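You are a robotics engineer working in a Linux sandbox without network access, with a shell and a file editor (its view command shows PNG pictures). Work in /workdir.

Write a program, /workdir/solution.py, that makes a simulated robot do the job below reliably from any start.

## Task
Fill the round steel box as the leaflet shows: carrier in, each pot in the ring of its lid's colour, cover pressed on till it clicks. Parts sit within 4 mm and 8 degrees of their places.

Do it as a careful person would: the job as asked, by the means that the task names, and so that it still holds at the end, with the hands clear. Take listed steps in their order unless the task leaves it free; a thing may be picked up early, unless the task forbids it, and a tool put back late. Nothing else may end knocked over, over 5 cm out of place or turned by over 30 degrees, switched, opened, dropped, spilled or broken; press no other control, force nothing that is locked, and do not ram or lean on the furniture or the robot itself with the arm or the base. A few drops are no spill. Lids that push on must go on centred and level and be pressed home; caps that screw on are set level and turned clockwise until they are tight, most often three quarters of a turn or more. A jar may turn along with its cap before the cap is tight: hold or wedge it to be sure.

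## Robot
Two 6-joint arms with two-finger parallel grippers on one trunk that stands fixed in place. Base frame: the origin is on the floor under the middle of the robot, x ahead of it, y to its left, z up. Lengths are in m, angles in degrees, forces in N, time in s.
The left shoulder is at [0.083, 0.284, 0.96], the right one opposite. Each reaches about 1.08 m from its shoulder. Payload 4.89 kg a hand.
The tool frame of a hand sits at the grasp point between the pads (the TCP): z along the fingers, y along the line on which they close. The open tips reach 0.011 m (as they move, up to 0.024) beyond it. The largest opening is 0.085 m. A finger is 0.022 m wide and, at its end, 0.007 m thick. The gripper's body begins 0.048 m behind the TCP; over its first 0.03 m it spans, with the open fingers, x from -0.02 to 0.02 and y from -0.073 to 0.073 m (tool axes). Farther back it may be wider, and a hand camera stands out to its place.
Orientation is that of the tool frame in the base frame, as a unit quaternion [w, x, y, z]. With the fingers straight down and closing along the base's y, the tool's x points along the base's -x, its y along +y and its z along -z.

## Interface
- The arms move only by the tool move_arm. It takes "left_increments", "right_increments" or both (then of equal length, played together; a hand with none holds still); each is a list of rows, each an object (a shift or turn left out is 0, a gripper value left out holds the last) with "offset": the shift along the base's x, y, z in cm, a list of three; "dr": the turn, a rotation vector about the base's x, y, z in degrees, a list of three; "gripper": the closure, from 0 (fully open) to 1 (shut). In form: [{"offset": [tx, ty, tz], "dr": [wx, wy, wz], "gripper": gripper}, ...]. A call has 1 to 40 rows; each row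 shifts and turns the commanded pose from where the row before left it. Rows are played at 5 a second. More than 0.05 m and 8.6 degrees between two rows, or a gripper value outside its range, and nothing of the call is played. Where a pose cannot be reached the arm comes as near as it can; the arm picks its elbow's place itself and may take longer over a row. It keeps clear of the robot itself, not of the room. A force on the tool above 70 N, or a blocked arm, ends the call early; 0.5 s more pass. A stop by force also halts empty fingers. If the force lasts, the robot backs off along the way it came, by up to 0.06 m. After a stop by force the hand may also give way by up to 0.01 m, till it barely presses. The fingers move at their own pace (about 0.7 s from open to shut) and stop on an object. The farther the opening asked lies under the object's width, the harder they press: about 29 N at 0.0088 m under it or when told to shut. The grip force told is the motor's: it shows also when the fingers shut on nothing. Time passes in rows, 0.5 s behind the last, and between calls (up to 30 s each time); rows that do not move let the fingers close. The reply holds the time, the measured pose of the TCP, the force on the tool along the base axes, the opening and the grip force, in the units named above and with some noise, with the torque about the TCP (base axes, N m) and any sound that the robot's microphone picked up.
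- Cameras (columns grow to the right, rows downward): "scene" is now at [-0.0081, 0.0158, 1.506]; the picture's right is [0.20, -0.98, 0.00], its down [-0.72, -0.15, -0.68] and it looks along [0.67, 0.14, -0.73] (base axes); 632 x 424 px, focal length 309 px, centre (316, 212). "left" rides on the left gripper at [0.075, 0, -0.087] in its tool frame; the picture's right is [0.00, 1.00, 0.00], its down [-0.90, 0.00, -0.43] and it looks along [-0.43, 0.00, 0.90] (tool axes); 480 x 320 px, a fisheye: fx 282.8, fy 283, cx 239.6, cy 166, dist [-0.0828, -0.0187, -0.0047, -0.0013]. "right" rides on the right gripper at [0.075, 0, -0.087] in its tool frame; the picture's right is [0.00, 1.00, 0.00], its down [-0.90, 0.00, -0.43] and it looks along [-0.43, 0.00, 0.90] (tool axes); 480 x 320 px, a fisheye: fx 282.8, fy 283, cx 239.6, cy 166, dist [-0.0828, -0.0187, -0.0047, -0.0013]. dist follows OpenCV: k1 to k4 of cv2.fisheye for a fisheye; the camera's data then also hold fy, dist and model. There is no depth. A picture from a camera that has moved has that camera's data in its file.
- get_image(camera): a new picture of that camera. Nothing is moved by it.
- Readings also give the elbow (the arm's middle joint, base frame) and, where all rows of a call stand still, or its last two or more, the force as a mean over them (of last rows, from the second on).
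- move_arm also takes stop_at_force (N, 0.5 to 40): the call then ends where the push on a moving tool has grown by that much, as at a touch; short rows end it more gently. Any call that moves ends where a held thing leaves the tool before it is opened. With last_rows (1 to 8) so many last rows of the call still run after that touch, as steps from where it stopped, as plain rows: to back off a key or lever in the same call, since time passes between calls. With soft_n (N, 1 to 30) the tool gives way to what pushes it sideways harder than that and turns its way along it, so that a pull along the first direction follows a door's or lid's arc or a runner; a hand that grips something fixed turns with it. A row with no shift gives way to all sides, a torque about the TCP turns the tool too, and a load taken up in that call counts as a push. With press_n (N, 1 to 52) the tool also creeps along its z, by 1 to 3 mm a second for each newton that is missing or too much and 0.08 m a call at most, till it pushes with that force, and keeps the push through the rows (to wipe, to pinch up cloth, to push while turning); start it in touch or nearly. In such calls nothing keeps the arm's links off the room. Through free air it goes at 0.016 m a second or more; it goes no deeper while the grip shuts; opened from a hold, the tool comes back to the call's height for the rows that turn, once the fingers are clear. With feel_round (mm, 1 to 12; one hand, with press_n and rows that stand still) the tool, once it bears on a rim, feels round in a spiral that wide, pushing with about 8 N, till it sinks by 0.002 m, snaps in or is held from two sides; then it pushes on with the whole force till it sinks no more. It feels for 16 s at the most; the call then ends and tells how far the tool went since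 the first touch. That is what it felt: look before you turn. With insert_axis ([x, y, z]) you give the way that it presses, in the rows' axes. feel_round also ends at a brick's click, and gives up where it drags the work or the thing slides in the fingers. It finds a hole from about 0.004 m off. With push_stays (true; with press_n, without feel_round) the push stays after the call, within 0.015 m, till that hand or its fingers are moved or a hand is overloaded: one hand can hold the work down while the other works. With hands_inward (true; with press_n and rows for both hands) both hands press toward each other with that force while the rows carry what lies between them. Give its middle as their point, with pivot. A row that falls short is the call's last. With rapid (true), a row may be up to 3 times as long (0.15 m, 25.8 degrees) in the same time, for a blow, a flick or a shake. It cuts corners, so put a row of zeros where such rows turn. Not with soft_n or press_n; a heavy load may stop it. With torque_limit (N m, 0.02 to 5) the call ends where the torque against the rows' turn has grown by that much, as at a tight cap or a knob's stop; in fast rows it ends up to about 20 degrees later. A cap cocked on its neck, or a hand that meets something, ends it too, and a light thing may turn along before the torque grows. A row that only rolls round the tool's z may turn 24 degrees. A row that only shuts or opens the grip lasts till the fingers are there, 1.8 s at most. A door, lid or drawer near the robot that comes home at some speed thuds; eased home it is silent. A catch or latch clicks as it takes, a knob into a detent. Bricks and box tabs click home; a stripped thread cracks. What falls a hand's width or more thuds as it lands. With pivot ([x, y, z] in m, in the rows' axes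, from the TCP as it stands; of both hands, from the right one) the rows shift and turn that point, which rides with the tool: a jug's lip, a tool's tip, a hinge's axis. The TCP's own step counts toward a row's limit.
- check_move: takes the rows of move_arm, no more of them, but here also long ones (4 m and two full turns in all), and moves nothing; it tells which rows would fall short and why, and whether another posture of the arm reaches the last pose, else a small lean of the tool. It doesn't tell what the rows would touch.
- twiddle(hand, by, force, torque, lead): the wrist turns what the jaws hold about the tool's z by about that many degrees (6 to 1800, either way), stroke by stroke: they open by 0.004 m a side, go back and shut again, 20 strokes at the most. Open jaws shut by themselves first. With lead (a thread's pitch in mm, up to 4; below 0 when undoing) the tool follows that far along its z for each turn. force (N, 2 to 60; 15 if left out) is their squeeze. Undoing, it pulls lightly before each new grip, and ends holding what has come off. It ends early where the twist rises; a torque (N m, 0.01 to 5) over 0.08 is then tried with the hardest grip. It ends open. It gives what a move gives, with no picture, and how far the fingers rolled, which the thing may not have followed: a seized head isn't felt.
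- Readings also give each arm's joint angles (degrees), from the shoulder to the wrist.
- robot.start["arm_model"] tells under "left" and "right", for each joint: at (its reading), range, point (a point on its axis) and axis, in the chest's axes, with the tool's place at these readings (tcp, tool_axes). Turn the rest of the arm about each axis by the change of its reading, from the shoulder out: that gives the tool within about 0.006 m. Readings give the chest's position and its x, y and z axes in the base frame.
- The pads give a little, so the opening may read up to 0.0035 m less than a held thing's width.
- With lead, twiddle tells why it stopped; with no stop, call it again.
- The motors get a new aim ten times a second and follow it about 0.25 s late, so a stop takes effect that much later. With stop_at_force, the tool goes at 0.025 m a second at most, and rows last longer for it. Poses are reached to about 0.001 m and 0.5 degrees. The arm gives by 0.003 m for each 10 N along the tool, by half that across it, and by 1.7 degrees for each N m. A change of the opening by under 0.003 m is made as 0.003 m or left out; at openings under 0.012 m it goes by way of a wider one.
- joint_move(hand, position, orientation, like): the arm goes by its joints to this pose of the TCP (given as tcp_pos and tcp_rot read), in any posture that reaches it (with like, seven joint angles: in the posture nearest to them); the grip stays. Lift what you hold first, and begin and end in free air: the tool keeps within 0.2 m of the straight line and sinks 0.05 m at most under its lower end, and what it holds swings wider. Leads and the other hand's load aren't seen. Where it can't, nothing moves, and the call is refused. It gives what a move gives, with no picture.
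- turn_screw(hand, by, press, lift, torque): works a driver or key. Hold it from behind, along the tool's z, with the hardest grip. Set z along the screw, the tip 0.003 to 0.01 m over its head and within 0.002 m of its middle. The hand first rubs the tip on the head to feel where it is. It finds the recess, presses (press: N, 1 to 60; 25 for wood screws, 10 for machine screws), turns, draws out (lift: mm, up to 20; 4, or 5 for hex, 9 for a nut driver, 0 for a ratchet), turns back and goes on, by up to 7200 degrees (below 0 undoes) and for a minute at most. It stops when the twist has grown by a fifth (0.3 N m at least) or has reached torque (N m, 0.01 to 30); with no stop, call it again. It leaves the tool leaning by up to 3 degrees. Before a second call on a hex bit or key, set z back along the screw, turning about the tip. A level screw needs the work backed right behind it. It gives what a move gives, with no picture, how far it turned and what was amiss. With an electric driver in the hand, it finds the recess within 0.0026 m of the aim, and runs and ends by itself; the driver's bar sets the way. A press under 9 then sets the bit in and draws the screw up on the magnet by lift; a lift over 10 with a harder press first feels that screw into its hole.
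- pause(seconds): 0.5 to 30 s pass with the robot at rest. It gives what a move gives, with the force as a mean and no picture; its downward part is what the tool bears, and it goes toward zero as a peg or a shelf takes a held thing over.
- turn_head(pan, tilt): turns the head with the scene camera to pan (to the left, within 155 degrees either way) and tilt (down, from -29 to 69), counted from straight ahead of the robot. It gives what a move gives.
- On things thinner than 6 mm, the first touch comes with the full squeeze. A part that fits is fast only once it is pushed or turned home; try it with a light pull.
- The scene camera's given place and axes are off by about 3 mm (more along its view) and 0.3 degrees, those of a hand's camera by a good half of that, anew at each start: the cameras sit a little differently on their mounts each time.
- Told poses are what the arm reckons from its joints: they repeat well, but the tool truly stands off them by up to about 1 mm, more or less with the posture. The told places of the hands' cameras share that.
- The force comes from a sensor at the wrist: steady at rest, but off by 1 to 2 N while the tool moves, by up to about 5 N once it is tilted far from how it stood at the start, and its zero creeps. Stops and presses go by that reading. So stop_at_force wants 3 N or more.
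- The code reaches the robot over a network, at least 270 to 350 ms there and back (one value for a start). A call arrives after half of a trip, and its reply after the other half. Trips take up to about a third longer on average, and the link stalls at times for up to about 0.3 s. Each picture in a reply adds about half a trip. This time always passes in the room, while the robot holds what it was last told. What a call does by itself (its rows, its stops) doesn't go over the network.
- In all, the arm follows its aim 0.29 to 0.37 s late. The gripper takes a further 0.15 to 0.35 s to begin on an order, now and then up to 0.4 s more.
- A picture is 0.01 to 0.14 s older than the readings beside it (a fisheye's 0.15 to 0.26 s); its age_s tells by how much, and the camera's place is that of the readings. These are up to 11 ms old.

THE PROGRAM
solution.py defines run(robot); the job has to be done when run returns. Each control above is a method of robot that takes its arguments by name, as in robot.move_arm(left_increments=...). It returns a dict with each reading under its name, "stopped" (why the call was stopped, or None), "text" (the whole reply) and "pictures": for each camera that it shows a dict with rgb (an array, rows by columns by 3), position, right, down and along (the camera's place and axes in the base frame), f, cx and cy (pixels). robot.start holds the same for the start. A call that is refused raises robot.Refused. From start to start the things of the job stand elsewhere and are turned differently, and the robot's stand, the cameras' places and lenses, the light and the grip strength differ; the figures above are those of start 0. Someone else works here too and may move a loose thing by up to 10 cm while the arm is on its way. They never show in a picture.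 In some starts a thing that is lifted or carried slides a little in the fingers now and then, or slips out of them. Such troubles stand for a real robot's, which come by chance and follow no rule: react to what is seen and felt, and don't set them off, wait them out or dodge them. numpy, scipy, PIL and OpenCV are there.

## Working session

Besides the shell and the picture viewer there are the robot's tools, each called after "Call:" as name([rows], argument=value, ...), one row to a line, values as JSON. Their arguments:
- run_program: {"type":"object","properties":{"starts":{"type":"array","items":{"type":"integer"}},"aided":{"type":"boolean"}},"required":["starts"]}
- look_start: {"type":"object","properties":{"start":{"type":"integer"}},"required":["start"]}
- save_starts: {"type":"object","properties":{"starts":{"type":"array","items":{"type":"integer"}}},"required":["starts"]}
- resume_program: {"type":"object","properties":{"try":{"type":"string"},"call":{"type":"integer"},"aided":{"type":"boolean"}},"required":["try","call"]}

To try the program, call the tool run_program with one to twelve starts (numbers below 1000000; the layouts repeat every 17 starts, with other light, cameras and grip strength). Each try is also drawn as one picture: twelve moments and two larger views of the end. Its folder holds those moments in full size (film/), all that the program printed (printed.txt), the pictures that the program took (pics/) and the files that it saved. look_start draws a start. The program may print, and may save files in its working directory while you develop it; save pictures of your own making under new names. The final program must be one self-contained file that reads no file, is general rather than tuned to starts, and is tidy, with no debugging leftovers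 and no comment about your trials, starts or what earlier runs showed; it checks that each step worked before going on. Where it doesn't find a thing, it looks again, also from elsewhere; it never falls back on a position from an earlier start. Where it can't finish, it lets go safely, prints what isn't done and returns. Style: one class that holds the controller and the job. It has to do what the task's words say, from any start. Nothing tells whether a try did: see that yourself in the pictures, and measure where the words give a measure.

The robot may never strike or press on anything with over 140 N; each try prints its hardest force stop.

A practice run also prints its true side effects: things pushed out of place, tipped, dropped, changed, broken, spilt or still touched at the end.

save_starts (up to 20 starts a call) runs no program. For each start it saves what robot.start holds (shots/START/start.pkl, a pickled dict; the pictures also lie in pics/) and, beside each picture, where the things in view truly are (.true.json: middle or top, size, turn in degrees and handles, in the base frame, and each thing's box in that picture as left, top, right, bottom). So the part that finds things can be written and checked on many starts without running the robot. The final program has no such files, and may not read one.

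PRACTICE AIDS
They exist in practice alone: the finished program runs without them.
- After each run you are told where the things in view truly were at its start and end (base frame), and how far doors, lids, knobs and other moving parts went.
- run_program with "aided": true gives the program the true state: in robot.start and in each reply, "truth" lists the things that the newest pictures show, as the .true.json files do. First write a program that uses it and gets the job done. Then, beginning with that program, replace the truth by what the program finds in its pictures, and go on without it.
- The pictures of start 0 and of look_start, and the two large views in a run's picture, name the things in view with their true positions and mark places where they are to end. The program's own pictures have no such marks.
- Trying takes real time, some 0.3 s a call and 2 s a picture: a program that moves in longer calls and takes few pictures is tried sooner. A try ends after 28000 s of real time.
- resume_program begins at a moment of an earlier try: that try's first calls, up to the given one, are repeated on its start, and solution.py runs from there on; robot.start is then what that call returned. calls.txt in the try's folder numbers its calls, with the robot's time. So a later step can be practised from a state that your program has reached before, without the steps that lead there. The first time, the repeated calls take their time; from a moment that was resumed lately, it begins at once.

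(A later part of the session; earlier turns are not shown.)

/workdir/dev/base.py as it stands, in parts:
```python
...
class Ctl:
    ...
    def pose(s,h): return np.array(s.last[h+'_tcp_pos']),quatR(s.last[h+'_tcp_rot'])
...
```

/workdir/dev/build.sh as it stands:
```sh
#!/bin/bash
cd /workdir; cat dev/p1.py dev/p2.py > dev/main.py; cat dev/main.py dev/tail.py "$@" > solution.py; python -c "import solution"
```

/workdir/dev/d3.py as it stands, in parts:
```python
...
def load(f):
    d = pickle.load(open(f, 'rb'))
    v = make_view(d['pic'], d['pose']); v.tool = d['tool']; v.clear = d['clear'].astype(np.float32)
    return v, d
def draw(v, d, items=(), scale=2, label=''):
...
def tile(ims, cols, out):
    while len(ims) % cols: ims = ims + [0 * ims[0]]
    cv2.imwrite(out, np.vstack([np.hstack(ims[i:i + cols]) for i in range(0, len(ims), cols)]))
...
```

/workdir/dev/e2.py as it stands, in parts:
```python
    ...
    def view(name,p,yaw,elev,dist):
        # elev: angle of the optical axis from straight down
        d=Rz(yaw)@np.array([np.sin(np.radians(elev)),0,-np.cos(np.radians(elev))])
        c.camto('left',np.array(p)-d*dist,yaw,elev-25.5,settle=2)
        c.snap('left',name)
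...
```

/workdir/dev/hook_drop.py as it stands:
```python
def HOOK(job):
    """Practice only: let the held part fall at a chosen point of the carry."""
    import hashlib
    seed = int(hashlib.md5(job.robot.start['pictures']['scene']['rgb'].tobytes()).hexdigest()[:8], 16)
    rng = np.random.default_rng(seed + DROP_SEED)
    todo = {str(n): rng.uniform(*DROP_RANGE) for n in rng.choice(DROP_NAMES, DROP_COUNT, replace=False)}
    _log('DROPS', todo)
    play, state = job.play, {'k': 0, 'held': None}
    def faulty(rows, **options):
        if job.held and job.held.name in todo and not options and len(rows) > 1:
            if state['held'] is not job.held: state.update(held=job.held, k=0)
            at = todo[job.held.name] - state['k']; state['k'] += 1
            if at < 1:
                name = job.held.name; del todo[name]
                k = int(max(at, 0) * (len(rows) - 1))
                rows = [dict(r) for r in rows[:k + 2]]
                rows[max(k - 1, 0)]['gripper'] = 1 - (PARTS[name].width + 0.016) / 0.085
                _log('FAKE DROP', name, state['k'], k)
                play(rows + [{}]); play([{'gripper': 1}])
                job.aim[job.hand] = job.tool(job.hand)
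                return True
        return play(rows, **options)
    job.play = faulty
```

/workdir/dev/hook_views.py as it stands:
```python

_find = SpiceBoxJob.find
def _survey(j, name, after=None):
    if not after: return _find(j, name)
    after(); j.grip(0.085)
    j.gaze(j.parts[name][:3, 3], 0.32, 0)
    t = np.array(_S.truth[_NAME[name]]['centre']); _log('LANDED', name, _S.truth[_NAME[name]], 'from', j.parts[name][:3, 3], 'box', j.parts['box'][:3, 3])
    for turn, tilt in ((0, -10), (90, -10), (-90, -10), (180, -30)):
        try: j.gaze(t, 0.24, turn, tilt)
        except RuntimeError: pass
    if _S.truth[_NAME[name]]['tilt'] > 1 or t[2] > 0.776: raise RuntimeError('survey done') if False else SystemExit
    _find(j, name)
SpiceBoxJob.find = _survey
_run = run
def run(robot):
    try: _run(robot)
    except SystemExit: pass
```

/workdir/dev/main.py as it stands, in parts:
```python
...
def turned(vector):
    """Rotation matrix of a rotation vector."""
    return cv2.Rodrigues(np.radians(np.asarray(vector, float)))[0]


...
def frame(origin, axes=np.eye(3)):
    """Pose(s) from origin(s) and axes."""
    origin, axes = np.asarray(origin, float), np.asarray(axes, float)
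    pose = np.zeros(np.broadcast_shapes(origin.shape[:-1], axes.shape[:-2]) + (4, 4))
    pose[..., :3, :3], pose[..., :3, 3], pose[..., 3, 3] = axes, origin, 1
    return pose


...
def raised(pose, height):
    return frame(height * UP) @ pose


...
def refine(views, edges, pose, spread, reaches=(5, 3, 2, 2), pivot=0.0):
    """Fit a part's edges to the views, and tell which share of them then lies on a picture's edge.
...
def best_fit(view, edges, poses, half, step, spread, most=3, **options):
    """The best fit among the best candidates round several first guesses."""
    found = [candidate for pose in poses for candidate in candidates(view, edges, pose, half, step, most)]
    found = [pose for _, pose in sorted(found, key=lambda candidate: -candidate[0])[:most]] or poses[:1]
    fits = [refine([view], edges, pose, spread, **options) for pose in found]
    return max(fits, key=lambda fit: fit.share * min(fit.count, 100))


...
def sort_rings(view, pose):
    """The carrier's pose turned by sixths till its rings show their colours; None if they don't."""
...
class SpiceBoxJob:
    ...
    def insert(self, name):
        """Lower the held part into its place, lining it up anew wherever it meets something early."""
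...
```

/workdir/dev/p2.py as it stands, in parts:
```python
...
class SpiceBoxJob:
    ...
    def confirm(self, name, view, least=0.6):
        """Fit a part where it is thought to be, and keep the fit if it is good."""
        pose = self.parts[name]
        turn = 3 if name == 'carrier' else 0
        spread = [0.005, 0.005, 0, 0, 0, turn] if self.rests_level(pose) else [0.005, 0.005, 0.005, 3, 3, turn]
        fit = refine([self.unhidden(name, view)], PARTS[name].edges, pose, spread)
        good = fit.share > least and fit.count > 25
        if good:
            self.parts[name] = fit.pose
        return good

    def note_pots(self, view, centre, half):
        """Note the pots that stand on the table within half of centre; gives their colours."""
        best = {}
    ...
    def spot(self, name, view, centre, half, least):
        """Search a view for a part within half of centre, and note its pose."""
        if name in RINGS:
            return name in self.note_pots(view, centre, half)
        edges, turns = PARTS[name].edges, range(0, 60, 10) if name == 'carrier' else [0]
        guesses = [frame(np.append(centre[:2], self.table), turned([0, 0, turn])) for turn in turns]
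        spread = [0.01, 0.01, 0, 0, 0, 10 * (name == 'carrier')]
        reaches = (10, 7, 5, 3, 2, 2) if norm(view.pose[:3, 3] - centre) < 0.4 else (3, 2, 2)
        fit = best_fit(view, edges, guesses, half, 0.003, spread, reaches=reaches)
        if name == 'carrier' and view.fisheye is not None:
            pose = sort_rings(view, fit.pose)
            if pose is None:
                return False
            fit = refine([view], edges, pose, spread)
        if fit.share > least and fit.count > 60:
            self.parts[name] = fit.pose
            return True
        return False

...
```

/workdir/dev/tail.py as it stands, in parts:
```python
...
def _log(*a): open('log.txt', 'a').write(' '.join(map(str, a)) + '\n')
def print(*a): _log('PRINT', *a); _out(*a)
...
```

Call:
run_program(starts=[17,18,19,20,21,22,23,24,25,26,27,28], aided=true)

```text
start 17: the program ran to its end; ended at 255 s after 124 calls; force stops 0; side effects: none; picture: runs/012_start17/film.png
truly, at the start (base frame, m): round steel box middle [0.787, 0.2, 0.757], turned -45.0 degrees; pot carrier middle [0.602, 0.333, 0.772], turned -30.0 degrees; almond pot middle [0.625, 0.072, 0.769], turned 166.0 degrees; cashew pot middle [0.67, -0.006, 0.769], turned -170.0 degrees; pistachio pot middle [0.828, -0.081, 0.769], turned 144.0 degrees; turmeric pot middle [0.489, 0.199, 0.769], turned -80.0 degrees; cardamom pot middle [0.881, -0.146, 0.769], turned 161.0 degrees; saffron pot middle [0.733, 0.032, 0.769], turned -135.0 degrees; clear cover middle [0.933, 0.047, 0.774], turned -49.0 degrees; leaflet middle [0.951, 0.364, 0.873], turned -46.0 degrees
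truly, at the end (base frame, m): round steel box middle [0.787, 0.2, 0.757], turned -45.0 degrees; pot carrier middle [0.787, 0.2, 0.776], turned -44.0 degrees; almond pot middle [0.771, 0.146, 0.794], turned 103.0 degrees; cashew pot middle [0.827, 0.239, 0.773], turned 166.0 degrees; pistachio pot middle [0.772, 0.253, 0.773], turned 109.0 degrees; turmeric pot middle [0.489, 0.199, 0.769], turned -80.0 degrees; cardamom pot middle [0.881, -0.146, 0.769], turned 161.0 degrees; saffron pot middle [0.733, 0.032, 0.769], turned -135.0 degrees; clear cover middle [0.933, 0.047, 0.774], turned -49.0 degrees; leaflet middle [0.951, 0.364, 0.873], turned -46.0 degrees; badam powder tin middle [1.119, 0.016, 0.753], turned -45.0 degrees; red gift box left inner wall middle [1.012, -0.174, 0.741], turned to 0.0 degrees (shut 90.0, open 0.0)
truly, parts that move: red gift box left inner wall turns from 90 (shut) to 0 (open) degrees: 0 at the start, 0 to 0 on the way, 0 at the end; red gift box left wall top turns from 90 (shut) to 0 (open) degrees: 0 at the start, 0 to 0 on the way, 0 at the end; red gift box left outer wall turns from 90 (shut) to 0 (open) degrees: -0 at the start, -0 to -0 on the way, -0 at the end; red gift box left front ear turns from 90 (shut) to 0 (open) degrees: -0 at the start, -0 to -0 on the way, -0 at the end; red gift box left back ear turns from 90 (shut) to 0 (open) degrees: 0 at the start, 0 to 0 on the way, 0 at the end; red gift box left lid wing turns from 90 (shut) to 0 (open) degrees: 0 at the start, 0 to 0 on the way, 0 at the end
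Trouble: white slipped out of the fingers.

start 18: the program ran to its end; ended at 150 s after 78 calls; force stops 0; side effects: none; picture: runs/012_start18/film.png
truly, at the start (base frame, m): round steel box middle [0.681, 0.165, 0.757], turned -45.0 degrees; pot carrier middle [0.527, 0.313, 0.772], turned -24.0 degrees; almond pot middle [0.558, -0.025, 0.769], turned -76.0 degrees; cashew pot middle [0.374, 0.237, 0.769], turned 8.0 degrees; pistachio pot middle [0.637, 0.009, 0.769], turned -140.0 degrees; turmeric pot middle [0.453, 0.096, 0.769], turned -103.0 degrees; cardamom pot middle [0.672, -0.08, 0.769], turned 6.0 degrees; saffron pot middle [0.327, 0.163, 0.769], turned -9.0 degrees; clear cover middle [0.823, -0.006, 0.774], turned -45.0 degrees; leaflet middle [0.833, 0.344, 0.873], turned -44.0 degrees
truly, at the end (base frame, m): round steel box middle [0.681, 0.165, 0.757], turned -45.0 degrees; pot carrier middle [0.682, 0.164, 0.776], turned -45.0 degrees; almond pot middle [0.558, -0.025, 0.769], turned -76.0 degrees; cashew pot middle [0.616, 0.264, 0.763], turned -44.0 degrees; pistachio pot middle [0.667, 0.218, 0.773], turned -103.0 degrees; turmeric pot middle [0.453, 0.096, 0.769], turned -103.0 degrees; cardamom pot middle [0.672, -0.08, 0.769], turned 6.0 degrees; saffron pot middle [0.327, 0.163, 0.769], turned -9.0 degrees; clear cover middle [0.823, -0.006, 0.774], turned -45.0 degrees; leaflet middle [0.833, 0.344, 0.873], turned -44.0 degrees
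truly, parts that move: red gift box left inner wall turns from 90 (shut) to 0 (open) degrees: 0 at the start, 0 to 0 on the way, 0 at the end; red gift box left wall top turns from 90 (shut) to 0 (open) degrees: 0 at the start, 0 to 0 on the way, 0 at the end; red gift box left outer wall turns from 90 (shut) to 0 (open) degrees: -0 at the start, -0 to -0 on the way, -0 at the end; red gift box left front ear turns from 90 (shut) to 0 (open) degrees: -0 at the start, -0 to -0 on the way, -0 at the end; red gift box left back ear turns from 90 (shut) to 0 (open) degrees: 0 at the start, 0 to 0 on the way, 0 at the end

start 19: the program ran to its end; ended at 97 s after 42 calls; force stops 0; side effects: none; picture: runs/012_start19/film.png
truly, at the start (base frame, m): round steel box middle [0.681, 0.165, 0.757], turned -45.0 degrees; pot carrier middle [0.534, 0.312, 0.772], turned -25.0 degrees; almond pot middle [0.625, 0.016, 0.769], turned 150.0 degrees; cashew pot middle [0.383, 0.171, 0.769], turned 83.0 degrees; pistachio pot middle [0.748, -0.116, 0.769], turned -63.0 degrees; turmeric pot middle [0.439, 0.106, 0.769], turned -65.0 degrees; cardamom pot middle [0.786, -0.185, 0.769], turned 20.0 degrees; saffron pot middle [0.553, 0.074, 0.769], turned -158.0 degrees; clear cover middle [0.834, 0.012, 0.774], turned -45.0 degrees; leaflet middle [0.854, 0.314, 0.873], turned -46.0 degrees
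truly, at the end (base frame, m): round steel box middle [0.681, 0.165, 0.757], turned -45.0 degrees; pot carrier middle [0.511, 0.245, 0.772], turned -24.0 degrees; almond pot middle [0.625, 0.016, 0.769], turned 150.0 degrees; cashew pot middle [0.383, 0.171, 0.769], turned 83.0 degrees; pistachio pot middle [0.748, -0.116, 0.769], turned -63.0 degrees; turmeric pot middle [0.439, 0.106, 0.769], turned -65.0 degrees; cardamom pot middle [0.786, -0.185, 0.769], turned 20.0 degrees; saffron pot middle [0.553, 0.074, 0.769], turned -158.0 degrees; clear cover middle [0.834, 0.012, 0.774], turned -45.0 degrees
truly, parts that move: red gift box left inner wall turns from 90 (shut) to 0 (open) degrees: 0 at the start, 0 to 0 on the way, 0 at the end; red gift box left wall top turns from 90 (shut) to 0 (open) degrees: 0 at the start, 0 to 0 on the way, 0 at the end; red gift box left outer wall turns from 90 (shut) to 0 (open) degrees: -0 at the start, -0 to -0 on the way, -0 at the end; red gift box left front ear turns from 90 (shut) to 0 (open) degrees: -0 at the start, -0 to -0 on the way, -0 at the end; red gift box left back ear turns from 90 (shut) to 0 (open) degrees: 0 at the start, 0 to 0 on the way, 0 at the end; red gift box left lid wing turns from 90 (shut) to 0 (open) degrees: 0 at the start, 0 to 0 on the way, 0 at the end
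Stopped: carrier was not found.
Not done: carrier, green, white, brown, red, blue, yellow, cover.

start 20: the program ran to its end; ended at 127 s after 61 calls; force stops 0; side effects: none; picture: runs/012_start20/film.png
truly, at the start (base frame, m): round steel box middle [0.836, 0.215, 0.757], turned -50.0 degrees; pot carrier middle [0.679, 0.381, 0.772], turned -24.0 degrees; almond pot middle [0.745, -0.007, 0.769], turned -57.0 degrees; cashew pot middle [0.503, 0.26, 0.769], turned 96.0 degrees; pistachio pot middle [0.839, -0.057, 0.769], turned 47.0 degrees; turmeric pot middle [0.604, 0.202, 0.769], turned 91.0 degrees; cardamom pot middle [0.882, -0.111, 0.769], turned -51.0 degrees; saffron pot middle [0.677, 0.138, 0.769], turned -102.0 degrees; clear cover middle [0.978, 0.009, 0.774], turned -45.0 degrees; leaflet middle [0.991, 0.404, 0.873], turned -45.0 degrees
truly, at the end (base frame, m): round steel box middle [0.836, 0.215, 0.757], turned -50.0 degrees; pot carrier middle [0.836, 0.214, 0.776], turned -46.0 degrees; almond pot middle [0.745, -0.007, 0.769], turned -57.0 degrees; cashew pot middle [0.503, 0.26, 0.769], turned 96.0 degrees; pistachio pot middle [0.828, -0.058, 0.763], turned -5.0 degrees; turmeric pot middle [0.604, 0.202, 0.769], turned 91.0 degrees; cardamom pot middle [0.882, -0.111, 0.769], turned -51.0 degrees; saffron pot middle [0.677, 0.138, 0.769], turned -102.0 degrees; clear cover middle [0.978, 0.009, 0.774], turned -45.0 degrees; red gift box left inner wall middle [1.048, -0.138, 0.741], turned to 0.0 degrees (shut 90.0, open 0.0); red gift box left wall top middle [1.073, -0.164, 0.741], turned to 0.0 degrees (shut 90.0, open 0.0); red gift box left front ear middle [1.046, -0.262, 0.741], turned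 to -0.0 degrees (shut 90.0, open 0.0); red gift box left outer wall middle [1.1, -0.191, 0.741], turned to -0.0 degrees (shut 90.0, open 0.0); red gift box left back ear middle [1.172, -0.136, 0.741], turned to 0.0 degrees (shut 90.0, open 0.0); badam powder tin middle [1.155, 0.052, 0.753], turned -45.0 degrees; red gift box front wall middle [1.123, -0.341, 0.741], turned to 0.0 degrees (shut 90.0, open 0.0)
truly, parts that move: red gift box left inner wall turns from 90 (shut) to 0 (open) degrees: 0 at the start, 0 to 0 on the way, 0 at the end; red gift box left wall top turns from 90 (shut) to 0 (open) degrees: 0 at the start, 0 to 0 on the way, 0 at the end; red gift box left front ear turns from 90 (shut) to 0 (open) degrees: -0 at the start, -0 to -0 on the way, -0 at the end; red gift box left outer wall turns from 90 (shut) to 0 (open) degrees: -0 at the start, -0 to -0 on the way, -0 at the end; red gift box left back ear turns from 90 (shut) to 0 (open) degrees: 0 at the start, 0 to 0 on the way, 0 at the end; red gift box front wall turns from 90 (shut) to 0 (open) degrees: 0 at the start, 0 to 0 on the way, 0 at the end

start 21: the program ran to its end; ended at 121 s after 59 calls; force stops 0; side effects: none; picture: runs/012_start21/film.png
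truly, at the start (base frame, m): round steel box middle [0.645, 0.12, 0.757], turned -46.0 degrees; pot carrier middle [0.495, 0.285, 0.772], turned -19.0 degrees; almond pot middle [0.538, -0.053, 0.769], turned -41.0 degrees; cashew pot middle [0.314, 0.174, 0.769], turned -73.0 degrees; pistachio pot middle [0.617, -0.09, 0.769], turned -98.0 degrees; turmeric pot middle [0.428, 0.105, 0.769], turned 179.0 degrees; cardamom pot middle [0.685, -0.164, 0.769], turned 102.0 degrees; saffron pot middle [0.466, 0.002, 0.769], turned 9.0 degrees; clear cover middle [0.795, -0.033, 0.774], turned -41.0 degrees; leaflet middle [0.814, 0.299, 0.873], turned -45.0 degrees; red gift box left inner wall middle [0.871, -0.244, 0.741], turned to 0.0 degrees (shut 90.0, open 0.0); red gift box left front ear middle [0.869, -0.368, 0.741], turned to -0.0 degrees (shut 90.0, open 0.0); red gift box left wall top middle [0.897, -0.27, 0.741], turned to 0.0 degrees (shut 90.0, open 0.0); red gift box left outer wall middle [0.923, -0.296, 0.741], turned to -0.0 degrees (shut 90.0, open 0.0)
truly, at the end (base frame, m): round steel box middle [0.645, 0.12, 0.757], turned -46.0 degrees; pot carrier middle [0.645, 0.119, 0.776], turned -45.0 degrees; almond pot middle [0.538, -0.053, 0.769], turned -41.0 degrees; cashew pot middle [0.314, 0.174, 0.769], turned -73.0 degrees; pistachio pot middle [0.626, 0.082, 0.794], turned -71.0 degrees; turmeric pot middle [0.428, 0.105, 0.769], turned 179.0 degrees; cardamom pot middle [0.685, -0.164, 0.769], turned 102.0 degrees; saffron pot middle [0.466, 0.002, 0.769], turned 9.0 degrees; clear cover middle [0.795, -0.033, 0.774], turned -41.0 degrees; leaflet middle [0.814, 0.299, 0.873], turned -45.0 degrees; badam powder tin middle [0.978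, -0.054, 0.753], turned -45.0 degrees; red gift box left inner wall middle [0.871, -0.244, 0.741], turned to 0.0 degrees (shut 90.0, open 0.0)
truly, parts that move: red gift box left inner wall turns from 90 (shut) to 0 (open) degrees: 0 at the start, 0 to 0 on the way, 0 at the end; red gift box left front ear turns from 90 (shut) to 0 (open) degrees: -0 at the start, -0 to -0 on the way, -0 at the end; red gift box left wall top turns from 90 (shut) to 0 (open) degrees: 0 at the start, 0 to 0 on the way, 0 at the end; red gift box left outer wall turns from 90 (shut) to 0 (open) degrees: -0 at the start, -0 to -0 on the way, -0 at the end; red gift box left back ear turns from 90 (shut) to 0 (open) degrees: 0 at the start, 0 to 0 on the way, 0 at the end

start 22: the program ran to its end; ended at 116 s after 59 calls; force stops 0; side effects: none; picture: runs/012_start22/film.png
truly, at the start (base frame, m): round steel box middle [0.799, 0.2, 0.757], turned -45.0 degrees; pot carrier middle [0.612, 0.341, 0.772], turned -22.0 degrees; almond pot middle [0.849, -0.067, 0.769], turned 47.0 degrees; cashew pot middle [0.465, 0.248, 0.769], turned 72.0 degrees; pistachio pot middle [0.733, 0.036, 0.769], turned -89.0 degrees; turmeric pot middle [0.649, 0.124, 0.769], turned 40.0 degrees; cardamom pot middle [0.875, -0.155, 0.769], turned -30.0 degrees; saffron pot middle [0.752, -0.067, 0.769], turned -126.0 degrees; clear cover middle [0.94, 0.047, 0.774], turned -45.0 degrees
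truly, at the end (base frame, m): round steel box middle [0.799, 0.2, 0.757], turned -45.0 degrees; pot carrier middle [0.8, 0.199, 0.776], turned -45.0 degrees; almond pot middle [0.849, -0.067, 0.769], turned 47.0 degrees; cashew pot middle [0.465, 0.248, 0.769], turned 72.0 degrees; pistachio pot middle [0.794, -0.05, 0.763], turned -107.0 degrees; turmeric pot middle [0.649, 0.124, 0.769], turned 40.0 degrees; cardamom pot middle [0.875, -0.155, 0.769], turned -30.0 degrees; saffron pot middle [0.742, -0.076, 0.769], turned -126.0 degrees; clear cover middle [0.94, 0.047, 0.774], turned -45.0 degrees; red gift box left inner wall middle [1.012, -0.174, 0.741], turned to 0.0 degrees (shut 90.0, open 0.0); red gift box left wall top middle [1.038, -0.2, 0.741], turned to 0.0 degrees (shut 90.0, open 0.0); red gift box left front ear middle [1.01, -0.298, 0.741], turned to -0.0 degrees (shut 90.0, open 0.0); red gift box left outer wall middle [1.065, -0.226, 0.741], turned to -0.0 degrees (shut 90.0, open 0.0); badam powder tin middle [1.119, 0.016, 0.753], turned -45.0 degrees; red gift box left back ear middle [1.136, -0.172, 0.741], turned to 0.0 degrees (shut 90.0, open 0.0)
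truly, parts that move: red gift box left inner wall turns from 90 (shut) to 0 (open) degrees: 0 at the start, 0 to 0 on the way, 0 at the end; red gift box left wall top turns from 90 (shut) to 0 (open) degrees: 0 at the start, 0 to 0 on the way, 0 at the end; red gift box left outer wall turns from 90 (shut) to 0 (open) degrees: -0 at the start, -0 to -0 on the way, -0 at the end; red gift box left front ear turns from 90 (shut) to 0 (open) degrees: -0 at the start, -0 to -0 on the way, -0 at the end; red gift box left back ear turns from 90 (shut) to 0 (open) degrees: 0 at the start, 0 to 0 on the way, 0 at the end

start 23: the program ran to its end; ended at 248 s after 125 calls; force stops 0; side effects: none; picture: runs/012_start23/film.png
truly, at the start (base frame, m): round steel box middle [0.696, 0.1, 0.757], turned -49.0 degrees; pot carrier middle [0.512, 0.235, 0.772], turned -25.0 degrees; almond pot middle [0.583, -0.076, 0.769], turned 29.0 degrees; cashew pot middle [0.388, 0.121, 0.769], turned -111.0 degrees; pistachio pot middle [0.704, -0.152, 0.769], turned -38.0 degrees; turmeric pot middle [0.448, 0.057, 0.769], turned -165.0 degrees; cardamom pot middle [0.74, -0.25, 0.769], turned -165.0 degrees; saffron pot middle [0.531, -0.022, 0.769], turned -46.0 degrees; clear cover middle [0.82, -0.074, 0.774], turned -45.0 degrees; leaflet middle [0.85, 0.263, 0.873], turned -45.0 degrees; red gift box left front ear middle [0.904, -0.404, 0.741], turned to -0.0 degrees (shut 90.0, open 0.0); red gift box left inner wall middle [0.906, -0.28, 0.741], turned to 0.0 degrees (shut 90.0, open 0.0); red gift box left wall top middle [0.932, -0.306, 0.741], turned to 0.0 degrees (shut 90.0, open 0.0); red gift box left outer wall middle [0.958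, -0.332, 0.741], turned to -0.0 degrees (shut 90.0, open 0.0); red gift box front wall middle [0.981, -0.482, 0.741], turned to 0.0 degrees (shut 90.0, open 0.0); red gift box left back ear middle [1.03, -0.278, 0.741], turned to 0.0 degrees (shut 90.0, open 0.0)
truly, at the end (base frame, m): round steel box middle [0.696, 0.1, 0.757], turned -49.0 degrees; pot carrier middle [0.697, 0.1, 0.776], turned -45.0 degrees; almond pot middle [0.562, -0.116, 0.763], turned -30.0 degrees; cashew pot middle [0.737, 0.139, 0.773], turned -135.0 degrees; pistachio pot middle [0.683, 0.154, 0.773], turned 12.0 degrees; turmeric pot middle [0.448, 0.057, 0.769], turned -165.0 degrees; cardamom pot middle [0.74, -0.25, 0.769], turned -165.0 degrees; saffron pot middle [0.531, -0.022, 0.769], turned -46.0 degrees; clear cover middle [0.82, -0.074, 0.774], turned -45.0 degrees; red gift box left inner wall middle [0.906, -0.28, 0.741], turned to 0.0 degrees (shut 90.0, open 0.0)
truly, parts that move: red gift box left front ear turns from 90 (shut) to 0 (open) degrees: -0 at the start, -0 to -0 on the way, -0 at the end; red gift box left inner wall turns from 90 (shut) to 0 (open) degrees: 0 at the start, 0 to 0 on the way, 0 at the end; red gift box left wall top turns from 90 (shut) to 0 (open) degrees: 0 at the start, 0 to 0 on the way, 0 at the end; red gift box left outer wall turns from 90 (shut) to 0 (open) degrees: -0 at the start, -0 to -0 on the way, -0 at the end; red gift box front wall turns from 90 (shut) to 0 (open) degrees: 0 at the start, 0 to 0 on the way, 0 at the end; red gift box left back ear turns from 90 (shut) to 0 (open) degrees: 0 at the start, 0 to 0 on the way, 0 at the end; red gift box left lid wing turns from 90 (shut) to 0 (open) degrees: 0 at the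 start, 0 to 0 on the way, 0 at the end
Trouble: green slipped out of the fingers.

start 24: the program ran to its end; ended at 160 s after 78 calls; force stops 0; side effects: none; picture: runs/012_start24/film.png
truly, at the start (base frame, m): round steel box middle [0.858, 0.13, 0.757], turned -45.0 degrees; pot carrier middle [0.7, 0.255, 0.772], turned -140.0 degrees; almond pot middle [0.816, -0.117, 0.769], turned 18.0 degrees; cashew pot middle [0.542, 0.204, 0.769], turned 28.0 degrees; pistachio pot middle [0.564, 0.117, 0.769], turned 122.0 degrees; turmeric pot middle [0.736, 0.019, 0.769], turned -1.0 degrees; cardamom pot middle [0.635, 0.053, 0.769], turned -8.0 degrees; saffron pot middle [0.887, -0.183, 0.769], turned 34.0 degrees; clear cover middle [1.003, -0.028, 0.774], turned -38.0 degrees; leaflet middle [0.978, 0.33, 0.873], turned -42.0 degrees
truly, at the end (base frame, m): round steel box middle [0.858, 0.13, 0.757], turned -45.0 degrees; pot carrier middle [0.858, 0.13, 0.776], turned -45.0 degrees; almond pot middle [0.816, -0.117, 0.769], turned 18.0 degrees; cashew pot middle [0.589, 0.146, 0.763], turned -82.0 degrees; pistachio pot middle [0.843, 0.185, 0.773], turned 157.0 degrees; turmeric pot middle [0.736, 0.019, 0.769], turned -1.0 degrees; cardamom pot middle [0.635, 0.053, 0.769], turned -8.0 degrees; saffron pot middle [0.887, -0.183, 0.769], turned 34.0 degrees; clear cover middle [1.003, -0.028, 0.774], turned -38.0 degrees
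truly, parts that move: red gift box left inner wall turns from 90 (shut) to 0 (open) degrees: 0 at the start, 0 to 0 on the way, 0 at the end; red gift box left wall top turns from 90 (shut) to 0 (open) degrees: 0 at the start, 0 to 0 on the way, 0 at the end; red gift box left front ear turns from 90 (shut) to 0 (open) degrees: -0 at the start, -0 to -0 on the way, -0 at the end; red gift box left outer wall turns from 90 (shut) to 0 (open) degrees: -0 at the start, -0 to -0 on the way, -0 at the end

start 25: the program ran to its end; ended at 119 s after 59 calls; force stops 0; side effects: none; picture: runs/012_start25/film.png
truly, at the start (base frame, m): round steel box middle [0.787, 0.2, 0.757], turned -45.0 degrees; pot carrier middle [0.623, 0.351, 0.772], turned -25.0 degrees; almond pot middle [0.882, -0.146, 0.769], turned 35.0 degrees; cashew pot middle [0.474, 0.264, 0.769], turned -163.0 degrees; pistachio pot middle [0.699, -0.005, 0.769], turned 124.0 degrees; turmeric pot middle [0.618, 0.123, 0.769], turned -69.0 degrees; cardamom pot middle [0.818, -0.103, 0.769], turned -100.0 degrees; saffron pot middle [0.751, -0.053, 0.769], turned -34.0 degrees; clear cover middle [0.935, 0.047, 0.774], turned -47.0 degrees; leaflet middle [0.956, 0.369, 0.873], turned -45.0 degrees
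truly, at the end (base frame, m): round steel box middle [0.787, 0.2, 0.757], turned -45.0 degrees; pot carrier middle [0.787, 0.201, 0.776], turned -45.0 degrees; almond pot middle [0.882, -0.146, 0.769], turned 35.0 degrees; cashew pot middle [0.474, 0.264, 0.769], turned -163.0 degrees; pistachio pot middle [0.696, 0.107, 0.763], turned -160.0 degrees; turmeric pot middle [0.618, 0.123, 0.769], turned -69.0 degrees; cardamom pot middle [0.818, -0.103, 0.769], turned -100.0 degrees; saffron pot middle [0.751, -0.053, 0.769], turned -34.0 degrees; clear cover middle [0.935, 0.047, 0.774], turned -47.0 degrees; leaflet middle [0.956, 0.369, 0.873], turned -45.0 degrees
truly, parts that move: red gift box left inner wall turns from 90 (shut) to 0 (open) degrees: 0 at the start, 0 to 0 on the way, 0 at the end; red gift box left wall top turns from 90 (shut) to 0 (open) degrees: 0 at the start, 0 to 0 on the way, 0 at the end; red gift box left outer wall turns from 90 (shut) to 0 (open) degrees: -0 at the start, -0 to -0 on the way, -0 at the end; red gift box left front ear turns from 90 (shut) to 0 (open) degrees: -0 at the start, -0 to -0 on the way, -0 at the end; red gift box left back ear turns from 90 (shut) to 0 (open) degrees: 0 at the start, 0 to 0 on the way, 0 at the end

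start 26: the program ran to its end; ended at 123 s after 60 calls; force stops 0; side effects: none; picture: runs/012_start26/film.png
truly, at the start (base frame, m): round steel box middle [0.716, 0.059, 0.757], turned -45.0 degrees; pot carrier middle [0.556, 0.221, 0.772], turned -24.0 degrees; almond pot middle [0.416, 0.056, 0.769], turned 172.0 degrees; cashew pot middle [0.647, -0.078, 0.769], turned 21.0 degrees; pistachio pot middle [0.678, -0.197, 0.769], turned 42.0 degrees; turmeric pot middle [0.467, -0.031, 0.769], turned -144.0 degrees; cardamom pot middle [0.763, -0.246, 0.769], turned 62.0 degrees; saffron pot middle [0.562, -0.02, 0.769], turned 161.0 degrees; clear cover middle [0.836, -0.122, 0.774], turned -135.0 degrees; leaflet middle [0.851, 0.253, 0.873], turned -44.0 degrees
truly, at the end (base frame, m): round steel box middle [0.716, 0.059, 0.757], turned -45.0 degrees; pot carrier middle [0.717, 0.058, 0.776], turned -46.0 degrees; almond pot middle [0.416, 0.056, 0.769], turned 172.0 degrees; cashew pot middle [0.647, -0.078, 0.769], turned 21.0 degrees; pistachio pot middle [0.685, -0.184, 0.763], turned 1.0 degrees; turmeric pot middle [0.467, -0.031, 0.769], turned -144.0 degrees; cardamom pot middle [0.763, -0.246, 0.769], turned 62.0 degrees; saffron pot middle [0.562, -0.02, 0.769], turned 161.0 degrees; clear cover middle [0.836, -0.122, 0.774], turned -135.0 degrees; red gift box left inner wall middle [0.942, -0.315, 0.741], turned to 0.0 degrees (shut 90.0, open 0.0); red gift box left wall top middle [0.968, -0.341, 0.741], turned to 0.0 degrees (shut 90.0, open 0.0); red gift box left front ear middle [0.94, -0.439, 0.741], turned to -0.0 degrees (shut 90.0, open 0.0); red gift box left outer wall middle [0.994, -0.367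, 0.741], turned to -0.0 degrees (shut 90.0, open 0.0); badam powder tin middle [1.049, -0.125, 0.753], turned -45.0 degrees; red gift box left back ear middle [1.066, -0.313, 0.741], turned to 0.0 degrees (shut 90.0, open 0.0)
truly, parts that move: red gift box left inner wall turns from 90 (shut) to 0 (open) degrees: 0 at the start, 0 to 0 on the way, 0 at the end; red gift box left wall top turns from 90 (shut) to 0 (open) degrees: 0 at the start, 0 to 0 on the way, 0 at the end; red gift box left outer wall turns from 90 (shut) to 0 (open) degrees: -0 at the start, -0 to -0 on the way, -0 at the end; red gift box left front ear turns from 90 (shut) to 0 (open) degrees: -0 at the start, -0 to -0 on the way, -0 at the end; red gift box left back ear turns from 90 (shut) to 0 (open) degrees: 0 at the start, 0 to 0 on the way, 0 at the end

start 27: the program ran to its end; ended at 118 s after 59 calls; force stops 0; side effects: none; picture: runs/012_start27/film.png
truly, at the start (base frame, m): round steel box middle [0.873, 0.134, 0.757], turned -48.0 degrees; pot carrier middle [0.707, 0.276, 0.772], turned -32.0 degrees; almond pot middle [0.629, -0.008, 0.769], turned -164.0 degrees; cashew pot middle [0.598, 0.163, 0.769], turned -13.0 degrees; pistachio pot middle [0.791, -0.022, 0.769], turned -78.0 degrees; turmeric pot middle [0.578, 0.079, 0.769], turned -44.0 degrees; cardamom pot middle [0.806, -0.163, 0.769], turned -54.0 degrees; saffron pot middle [0.662, 0.1, 0.769], turned -32.0 degrees; clear cover middle [0.978, -0.085, 0.774], turned -49.0 degrees
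truly, at the end (base frame, m): round steel box middle [0.873, 0.134, 0.757], turned -48.0 degrees; pot carrier middle [0.873, 0.135, 0.776], turned -45.0 degrees; almond pot middle [0.629, -0.008, 0.769], turned -164.0 degrees; cashew pot middle [0.598, 0.163, 0.769], turned -13.0 degrees; pistachio pot middle [0.833, 0.105, 0.783], turned -39.0 degrees; turmeric pot middle [0.578, 0.079, 0.769], turned -44.0 degrees; cardamom pot middle [0.806, -0.163, 0.769], turned -54.0 degrees; saffron pot middle [0.662, 0.1, 0.769], turned -32.0 degrees; clear cover middle [0.978, -0.085, 0.774], turned -49.0 degrees; leaflet middle [1.027, 0.298, 0.873], turned -45.0 degrees; badam powder tin middle [1.19, -0.054, 0.753], turned -45.0 degrees
truly, parts that move: red gift box left inner wall turns from 90 (shut) to 0 (open) degrees: 0 at the start, 0 to 0 on the way, 0 at the end; red gift box left wall top turns from 90 (shut) to 0 (open) degrees: 0 at the start, 0 to 0 on the way, 0 at the end; red gift box left front ear turns from 90 (shut) to 0 (open) degrees: -0 at the start, -0 to -0 on the way, -0 at the end; red gift box left outer wall turns from 90 (shut) to 0 (open) degrees: -0 at the start, -0 to -0 on the way, -0 at the end

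start 28: the program ran to its end; ended at 71 s after 34 calls; force stops 0; side effects: none; picture: runs/012_start28/film.png
truly, at the start (base frame, m): round steel box middle [0.716, 0.2, 0.757], turned -45.0 degrees; pot carrier middle [0.564, 0.377, 0.772], turned -29.0 degrees; almond pot middle [0.613, 0.031, 0.769], turned 65.0 degrees; cashew pot middle [0.384, 0.24, 0.769], turned 23.0 degrees; pistachio pot middle [0.677, -0.066, 0.769], turned -58.0 degrees; turmeric pot middle [0.539, 0.173, 0.769], turned 128.0 degrees; cardamom pot middle [0.753, -0.113, 0.769], turned -73.0 degrees; saffron pot middle [0.476, 0.107, 0.769], turned 15.0 degrees; clear cover middle [0.857, 0.034, 0.774], turned -49.0 degrees; leaflet middle [0.885, 0.369, 0.873], turned -45.0 degrees
truly, at the end (base frame, m): round steel box middle [0.716, 0.2, 0.757], turned -45.0 degrees; pot carrier middle [0.564, 0.377, 0.772], turned -29.0 degrees; almond pot middle [0.613, 0.031, 0.769], turned 65.0 degrees; cashew pot middle [0.384, 0.24, 0.769], turned 23.0 degrees; pistachio pot middle [0.677, -0.066, 0.769], turned -58.0 degrees; turmeric pot middle [0.539, 0.173, 0.769], turned 128.0 degrees; cardamom pot middle [0.753, -0.113, 0.769], turned -73.0 degrees; saffron pot middle [0.476, 0.107, 0.769], turned 15.0 degrees; clear cover middle [0.857, 0.034, 0.774], turned -49.0 degrees
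truly, parts that move: red gift box left inner wall turns from 90 (shut) to 0 (open) degrees: 0 at the start, 0 to 0 on the way, 0 at the end; red gift box left wall top turns from 90 (shut) to 0 (open) degrees: 0 at the start, 0 to 0 on the way, 0 at the end; red gift box left outer wall turns from 90 (shut) to 0 (open) degrees: -0 at the start, -0 to -0 on the way, -0 at the end; red gift box left front ear turns from 90 (shut) to 0 (open) degrees: -0 at the start, -0 to -0 on the way, -0 at the end; red gift box left back ear turns from 90 (shut) to 0 (open) degrees: 0 at the start, 0 to 0 on the way, 0 at the end; red gift box left lid wing turns from 90 (shut) to 0 (open) degrees: 0 at the start, 0 to 0 on the way, 0 at the end
Stopped: carrier was not found.
Not done: carrier, green, white, brown, red, blue, yellow, cover.
```

```bash
cd /workdir; for s in 19 28; do grep -vE "^ *[0-9.]+ [lr] " runs/012_start$s/log.txt | head -24 | cut -c1-150; done; grep -h LANDED runs/012*/log.txt | cut -c1-260 | sed -e "s/'name.*'centre'/c/" | head -20
```

```text
DROPS {'green': 0.7647352314496204, 'brown': 0.8712961212016452, 'white': 1.531405857463608, 'red': 1.287756135047812, 'yellow': 1.4105435616982849}
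 > scan_room
   spot carrier True [(0.72, 247), (0.73, 248), (0.66, 247)] err [4.5 4.6 0. ] lean 0.0/0 0.9s
   spot box True [(0.84, 180), (0.42, 180), (0.48, 180)] err [4.9 5.  0. ] lean 0.0/0 0.3s
   spot cover True [(0.65, 195), (0.37, 198), (0.35, 196)] err [3.4 4.1 0.5] lean 0.0/0 0.4s
 > calibrate left carrier
   look 2
   spot carrier True [(0.51, 288), (0.31, 288), (0.6, 288)] err [ 0.5 -2.2  0. ] lean 0.0/0 0.2s
   look 3
   spot carrier True [(0.57, 288), (0.24, 287), (0.64, 288)] err [2.4 0.4 0. ] lean 0.0/0 0.2s
   TRUTH pot carrier [0.534, 0.312, 0.772] -> [0.511, 0.245, 0.772] -24.0 0
   look 4
   spot carrier False [(0.18, 264), (0.16, 276), (0.21, 274)] err [25.4 67.4  0. ] lean 0.0/0 0.1s
   > find carrier
     look 5
     spot carrier True [(0.66, 288), (0.65, 288), (0.79, 288)] err [ 0.9 -2.3  0. ] lean 0.0/0 0.4s
     look 6
     spot carrier False [(0.49, 288), (0.48, 288), (0.57, 288)] err [ 0.9 -2.3  0. ] lean 0.0/0 0.1s
     look 7
     spot carrier True [(0.72, 288), (0.71, 288), (0.84, 288)] err [2.4 1.3 0. ] lean 0.0/0 0.4s
     look 8
     spot carrier False [(0.48, 288), (0.32, 288), (0.5, 288)] err [2.4 1.3 0. ] lean 0.0/0 0.1s
     look 9
     spot carrier True [(0.75, 266), (0.75, 265), (0.88, 266)] err [ 1.7 -0.5  0. ] lean 0.0/0 0.4s
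DROPS {'green': 1.5815491660858976, 'yellow': 1.2409206776944828, 'brown': 1.8120051829785964, 'blue': 1.3154380879381073, 'red': 1.9163299797016975}
 > scan_room
   spot carrier True [(0.62, 246), (0.6, 246), (0.63, 246)] err [-0.   2.9  0. ] lean 0.0/0 0.8s
   spot box True [(0.9, 180), (0.56, 180), (0.41, 180)] err [-2.3  3.2  0. ] lean 0.0/0 0.3s
   spot cover True [(0.64, 195), (0.34, 195), (0.35, 195)] err [-5.2  1.7  0.5] lean 0.0/0 0.5s
 > calibrate left carrier
   look 2
   spot carrier False [(0.33, 288), (0.33, 288), (0.28, 288)] err [-0.   2.9  0. ] lean 0.0/0 0.2s
   > find carrier
     look 3
     spot carrier True [(0.55, 288), (0.55, 288), (0.62, 288)] err [ 0.1 -1.1  0. ] lean 0.0/0 0.4s
     look 4
     spot carrier False [(0.34, 288), (0.34, 288), (0.28, 288)] err [ 0.1 -1.1  0. ] lean 0.0/0 0.1s
     look 5
     spot carrier True [(0.53, 288), (0.52, 288), (0.58, 288)] err [-0.9  0.6  0. ] lean 0.0/0 0.5s
     look 6
     spot carrier False [(0.33, 288), (0.34, 288), (0.35, 288)] err [-0.9  0.6  0. ] lean 0.0/0 0.2s
     look 7
     spot carrier True [(0.79, 145), (0.79, 145), (0.85, 159)] err [2.3 2.1 0. ] lean 0.0/0 0.5s
     look 8
     spot carrier False [(0.34, 288), (0.33, 288), (0.3, 288)] err [2.3 2.1 0. ] lean 0.0/0 0.1s
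     look 9
     spot carrier False [(0.19, 95), (0.22, 95), (0.2, 94)] err [2.3 2.1 0. ] lean 0.0/0 0.4s
     look 10
LANDED white {c: [0.669, -0.007, 0.769], 'size': [0.047, 0.047, 0.058], 'yaw': -170.0, 'tilt': 0, 'foot_top_z': [0.74, 0.798]} from [ 0.6696 -0.0053  0.7404] box [0.7874 0.2003 0.7404]
LANDED brown {c: [0.771, 0.146, 0.794], 'size': [0.047, 0.047, 0.058], 'yaw': 103.0, 'tilt': 0, 'foot_top_z': [0.765, 0.823]} from [0.8053 0.1671 0.7404] box [0.7872 0.2003 0.7404]
LANDED white {c: [0.616, 0.264, 0.763], 'size': [0.047, 0.047, 0.058], 'yaw': -44.0, 'tilt': 89, 'foot_top_z': [0.729, 0.797]} from [0.5969 0.2156 0.7403] box [0.6814 0.1642 0.7403]
LANDED green {c: [0.828, -0.058, 0.763], 'size': [0.047, 0.047, 0.058], 'yaw': -5.0, 'tilt': 89, 'foot_top_z': [0.73, 0.797]} from [0.8327 0.0608 0.7397] box [0.8356 0.2151 0.7397]
LANDED green {c: [0.626, 0.082, 0.794], 'size': [0.047, 0.047, 0.058], 'yaw': -71.0, 'tilt': 0, 'foot_top_z': [0.765, 0.823]} from [0.6276 0.1249 0.7404] box [0.6446 0.1193 0.7404]
LANDED green {c: [0.794, -0.05, 0.763], 'size': [0.047, 0.047, 0.058], 'yaw': -107.0, 'tilt': 89, 'foot_top_z': [0.729, 0.797]} from [0.7558 0.1325 0.7406] box [0.7997 0.1982 0.7406]
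LANDED green {c: [0.699, -0.114, 0.769], 'size': [0.047, 0.047, 0.058], 'yaw': -28.0, 'tilt': 0, 'foot_top_z': [0.74, 0.798]} from [ 0.6962 -0.0579  0.7399] box [0.6954 0.1002 0.7399]
LANDED brown {c: [0.562, -0.116, 0.763], 'size': [0.047, 0.047, 0.058], 'yaw': -30.0, 'tilt': 89, 'foot_top_z': [0.73, 0.797]} from [ 0.6317 -0.0272  0.7399] box [0.6953 0.1002 0.7399]
LANDED white {c: [0.589, 0.146, 0.763], 'size': [0.047, 0.047, 0.058], 'yaw': -82.0, 'tilt': 89, 'foot_top_z': [0.736, 0.79]} from [0.8734 0.1706 0.7408] box [0.8576 0.1286 0.7408]
LANDED green {c: [0.696, 0.107, 0.763], 'size': [0.047, 0.047, 0.058], 'yaw': -160.0, 'tilt': 89, 'foot_top_z': [0.735, 0.791]} from [0.7332 0.1126 0.7406] box [0.7868 0.2    0.7406]
LANDED green {c: [0.685, -0.184, 0.763], 'size': [0.047, 0.047, 0.058], 'yaw': 1.0, 'tilt': 89, 'foot_top_z': [0.729, 0.797]} from [ 0.6876 -0.0788  0.7398] box [0.716  0.0576 0.7398]
LANDED green {c: [0.833, 0.105, 0.783], 'size': [0.047, 0.047, 0.058], 'yaw': -39.0, 'tilt': 67, 'foot_top_z': [0.743, 0.823]} from [0.8438 0.1415 0.74  ] box [0.8738 0.1342 0.74  ]
```

```bash
cd /workdir; cat > /tmp/t.py <<'EOF'
import sys; sys.path.insert(0,'/workdir/dev')
from d3 import *
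ims=[]
for run,ns in (('012_start28',(2,6)),('012_start19',(2,6))):
  for n in ns:
    v,d=load(f'/workdir/runs/{run}/v{n:03d}.pkl')
    t=d['truth']['pot carrier']; c=np.array(t['centre'])
    guesses = [frame(np.append(c[:2]+.01, .74), turned([0, 0, turn])) for turn in range(0,60,10)]
    fit=best_fit(v,carrier_edges,guesses,0.05,0.003,[.01,.01,.01,0,0,10],reaches=(10,7,5,3,2,2))
    p=sort_rings(v,fit.pose); f2=refine([v],carrier_edges,p,[.01,.01,.01,0,0,10])
    print(run,n,fit.share,f2.share,f2.pose[:3,3]-c+[0,0,.032])
    ims.append(draw(v,d,[(carrier_edges,f2.pose,(255,0,255))],1.2))
tile(ims,2,'m0.png')
EOF
python /tmp/t.py
```

```text
012_start28 2 0.875 0.9965277777777778 [-0.001 -0.002  0.004]
012_start28 6 0.875 1.0 [-0.001 -0.001  0.005]
012_start19 2 0.8715277777777778 0.9965277777777778 [ 0.    -0.003  0.002]
012_start19 6 0.875 1.0 [ 0.001 -0.002  0.003]
```

```bash
cd /workdir; python - <<'EOF'
s=open('dev/p2.py').read()
s=s.replace("""        spread = [0.01, 0.01, 0, 0, 0, 10 * (name == 'carrier')]
""","""        spread = [0.01, 0.01, 0.01 * (view.fisheye is not None and self.hand not in self.mounts), 0, 0, 10 * (name == 'carrier')]
""")
s=s.replace("""            self.parts[name] = fit.pose
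            return True
        return False

    def lookouts""","""            self.parts[name] = raised(fit.pose, self.table - fit.pose[2, 3])
            return True
        return False

    def lookouts""")
open('dev/p2.py','w').write(s)
EOF
cat > /tmp/cfg.py <<'EOF'
DROP_SEED, DROP_RANGE, DROP_NAMES, DROP_COUNT = 1, (1.1, 2.0), ['carrier', 'cover'], 2
EOF
sed -i "s/or t\[2\] > 0.776:/or t[2] > 0.7765:/" dev/hook_views.py
python - <<'EOF'
s=open('/workdir/dev/hook_drop.py').read()
s=s.replace("    _log('DROPS', todo)","    if 'cover' in todo and 'carrier' in todo: del todo[['cover', 'carrier'][seed % 2]]\n    _log('DROPS', todo)")
open('/workdir/dev/hook_drop.py','w').write(s)
EOF
dev/build.sh /tmp/cfg.py dev/hook_drop.py dev/hook_views.py
```

```text
(no output)
```

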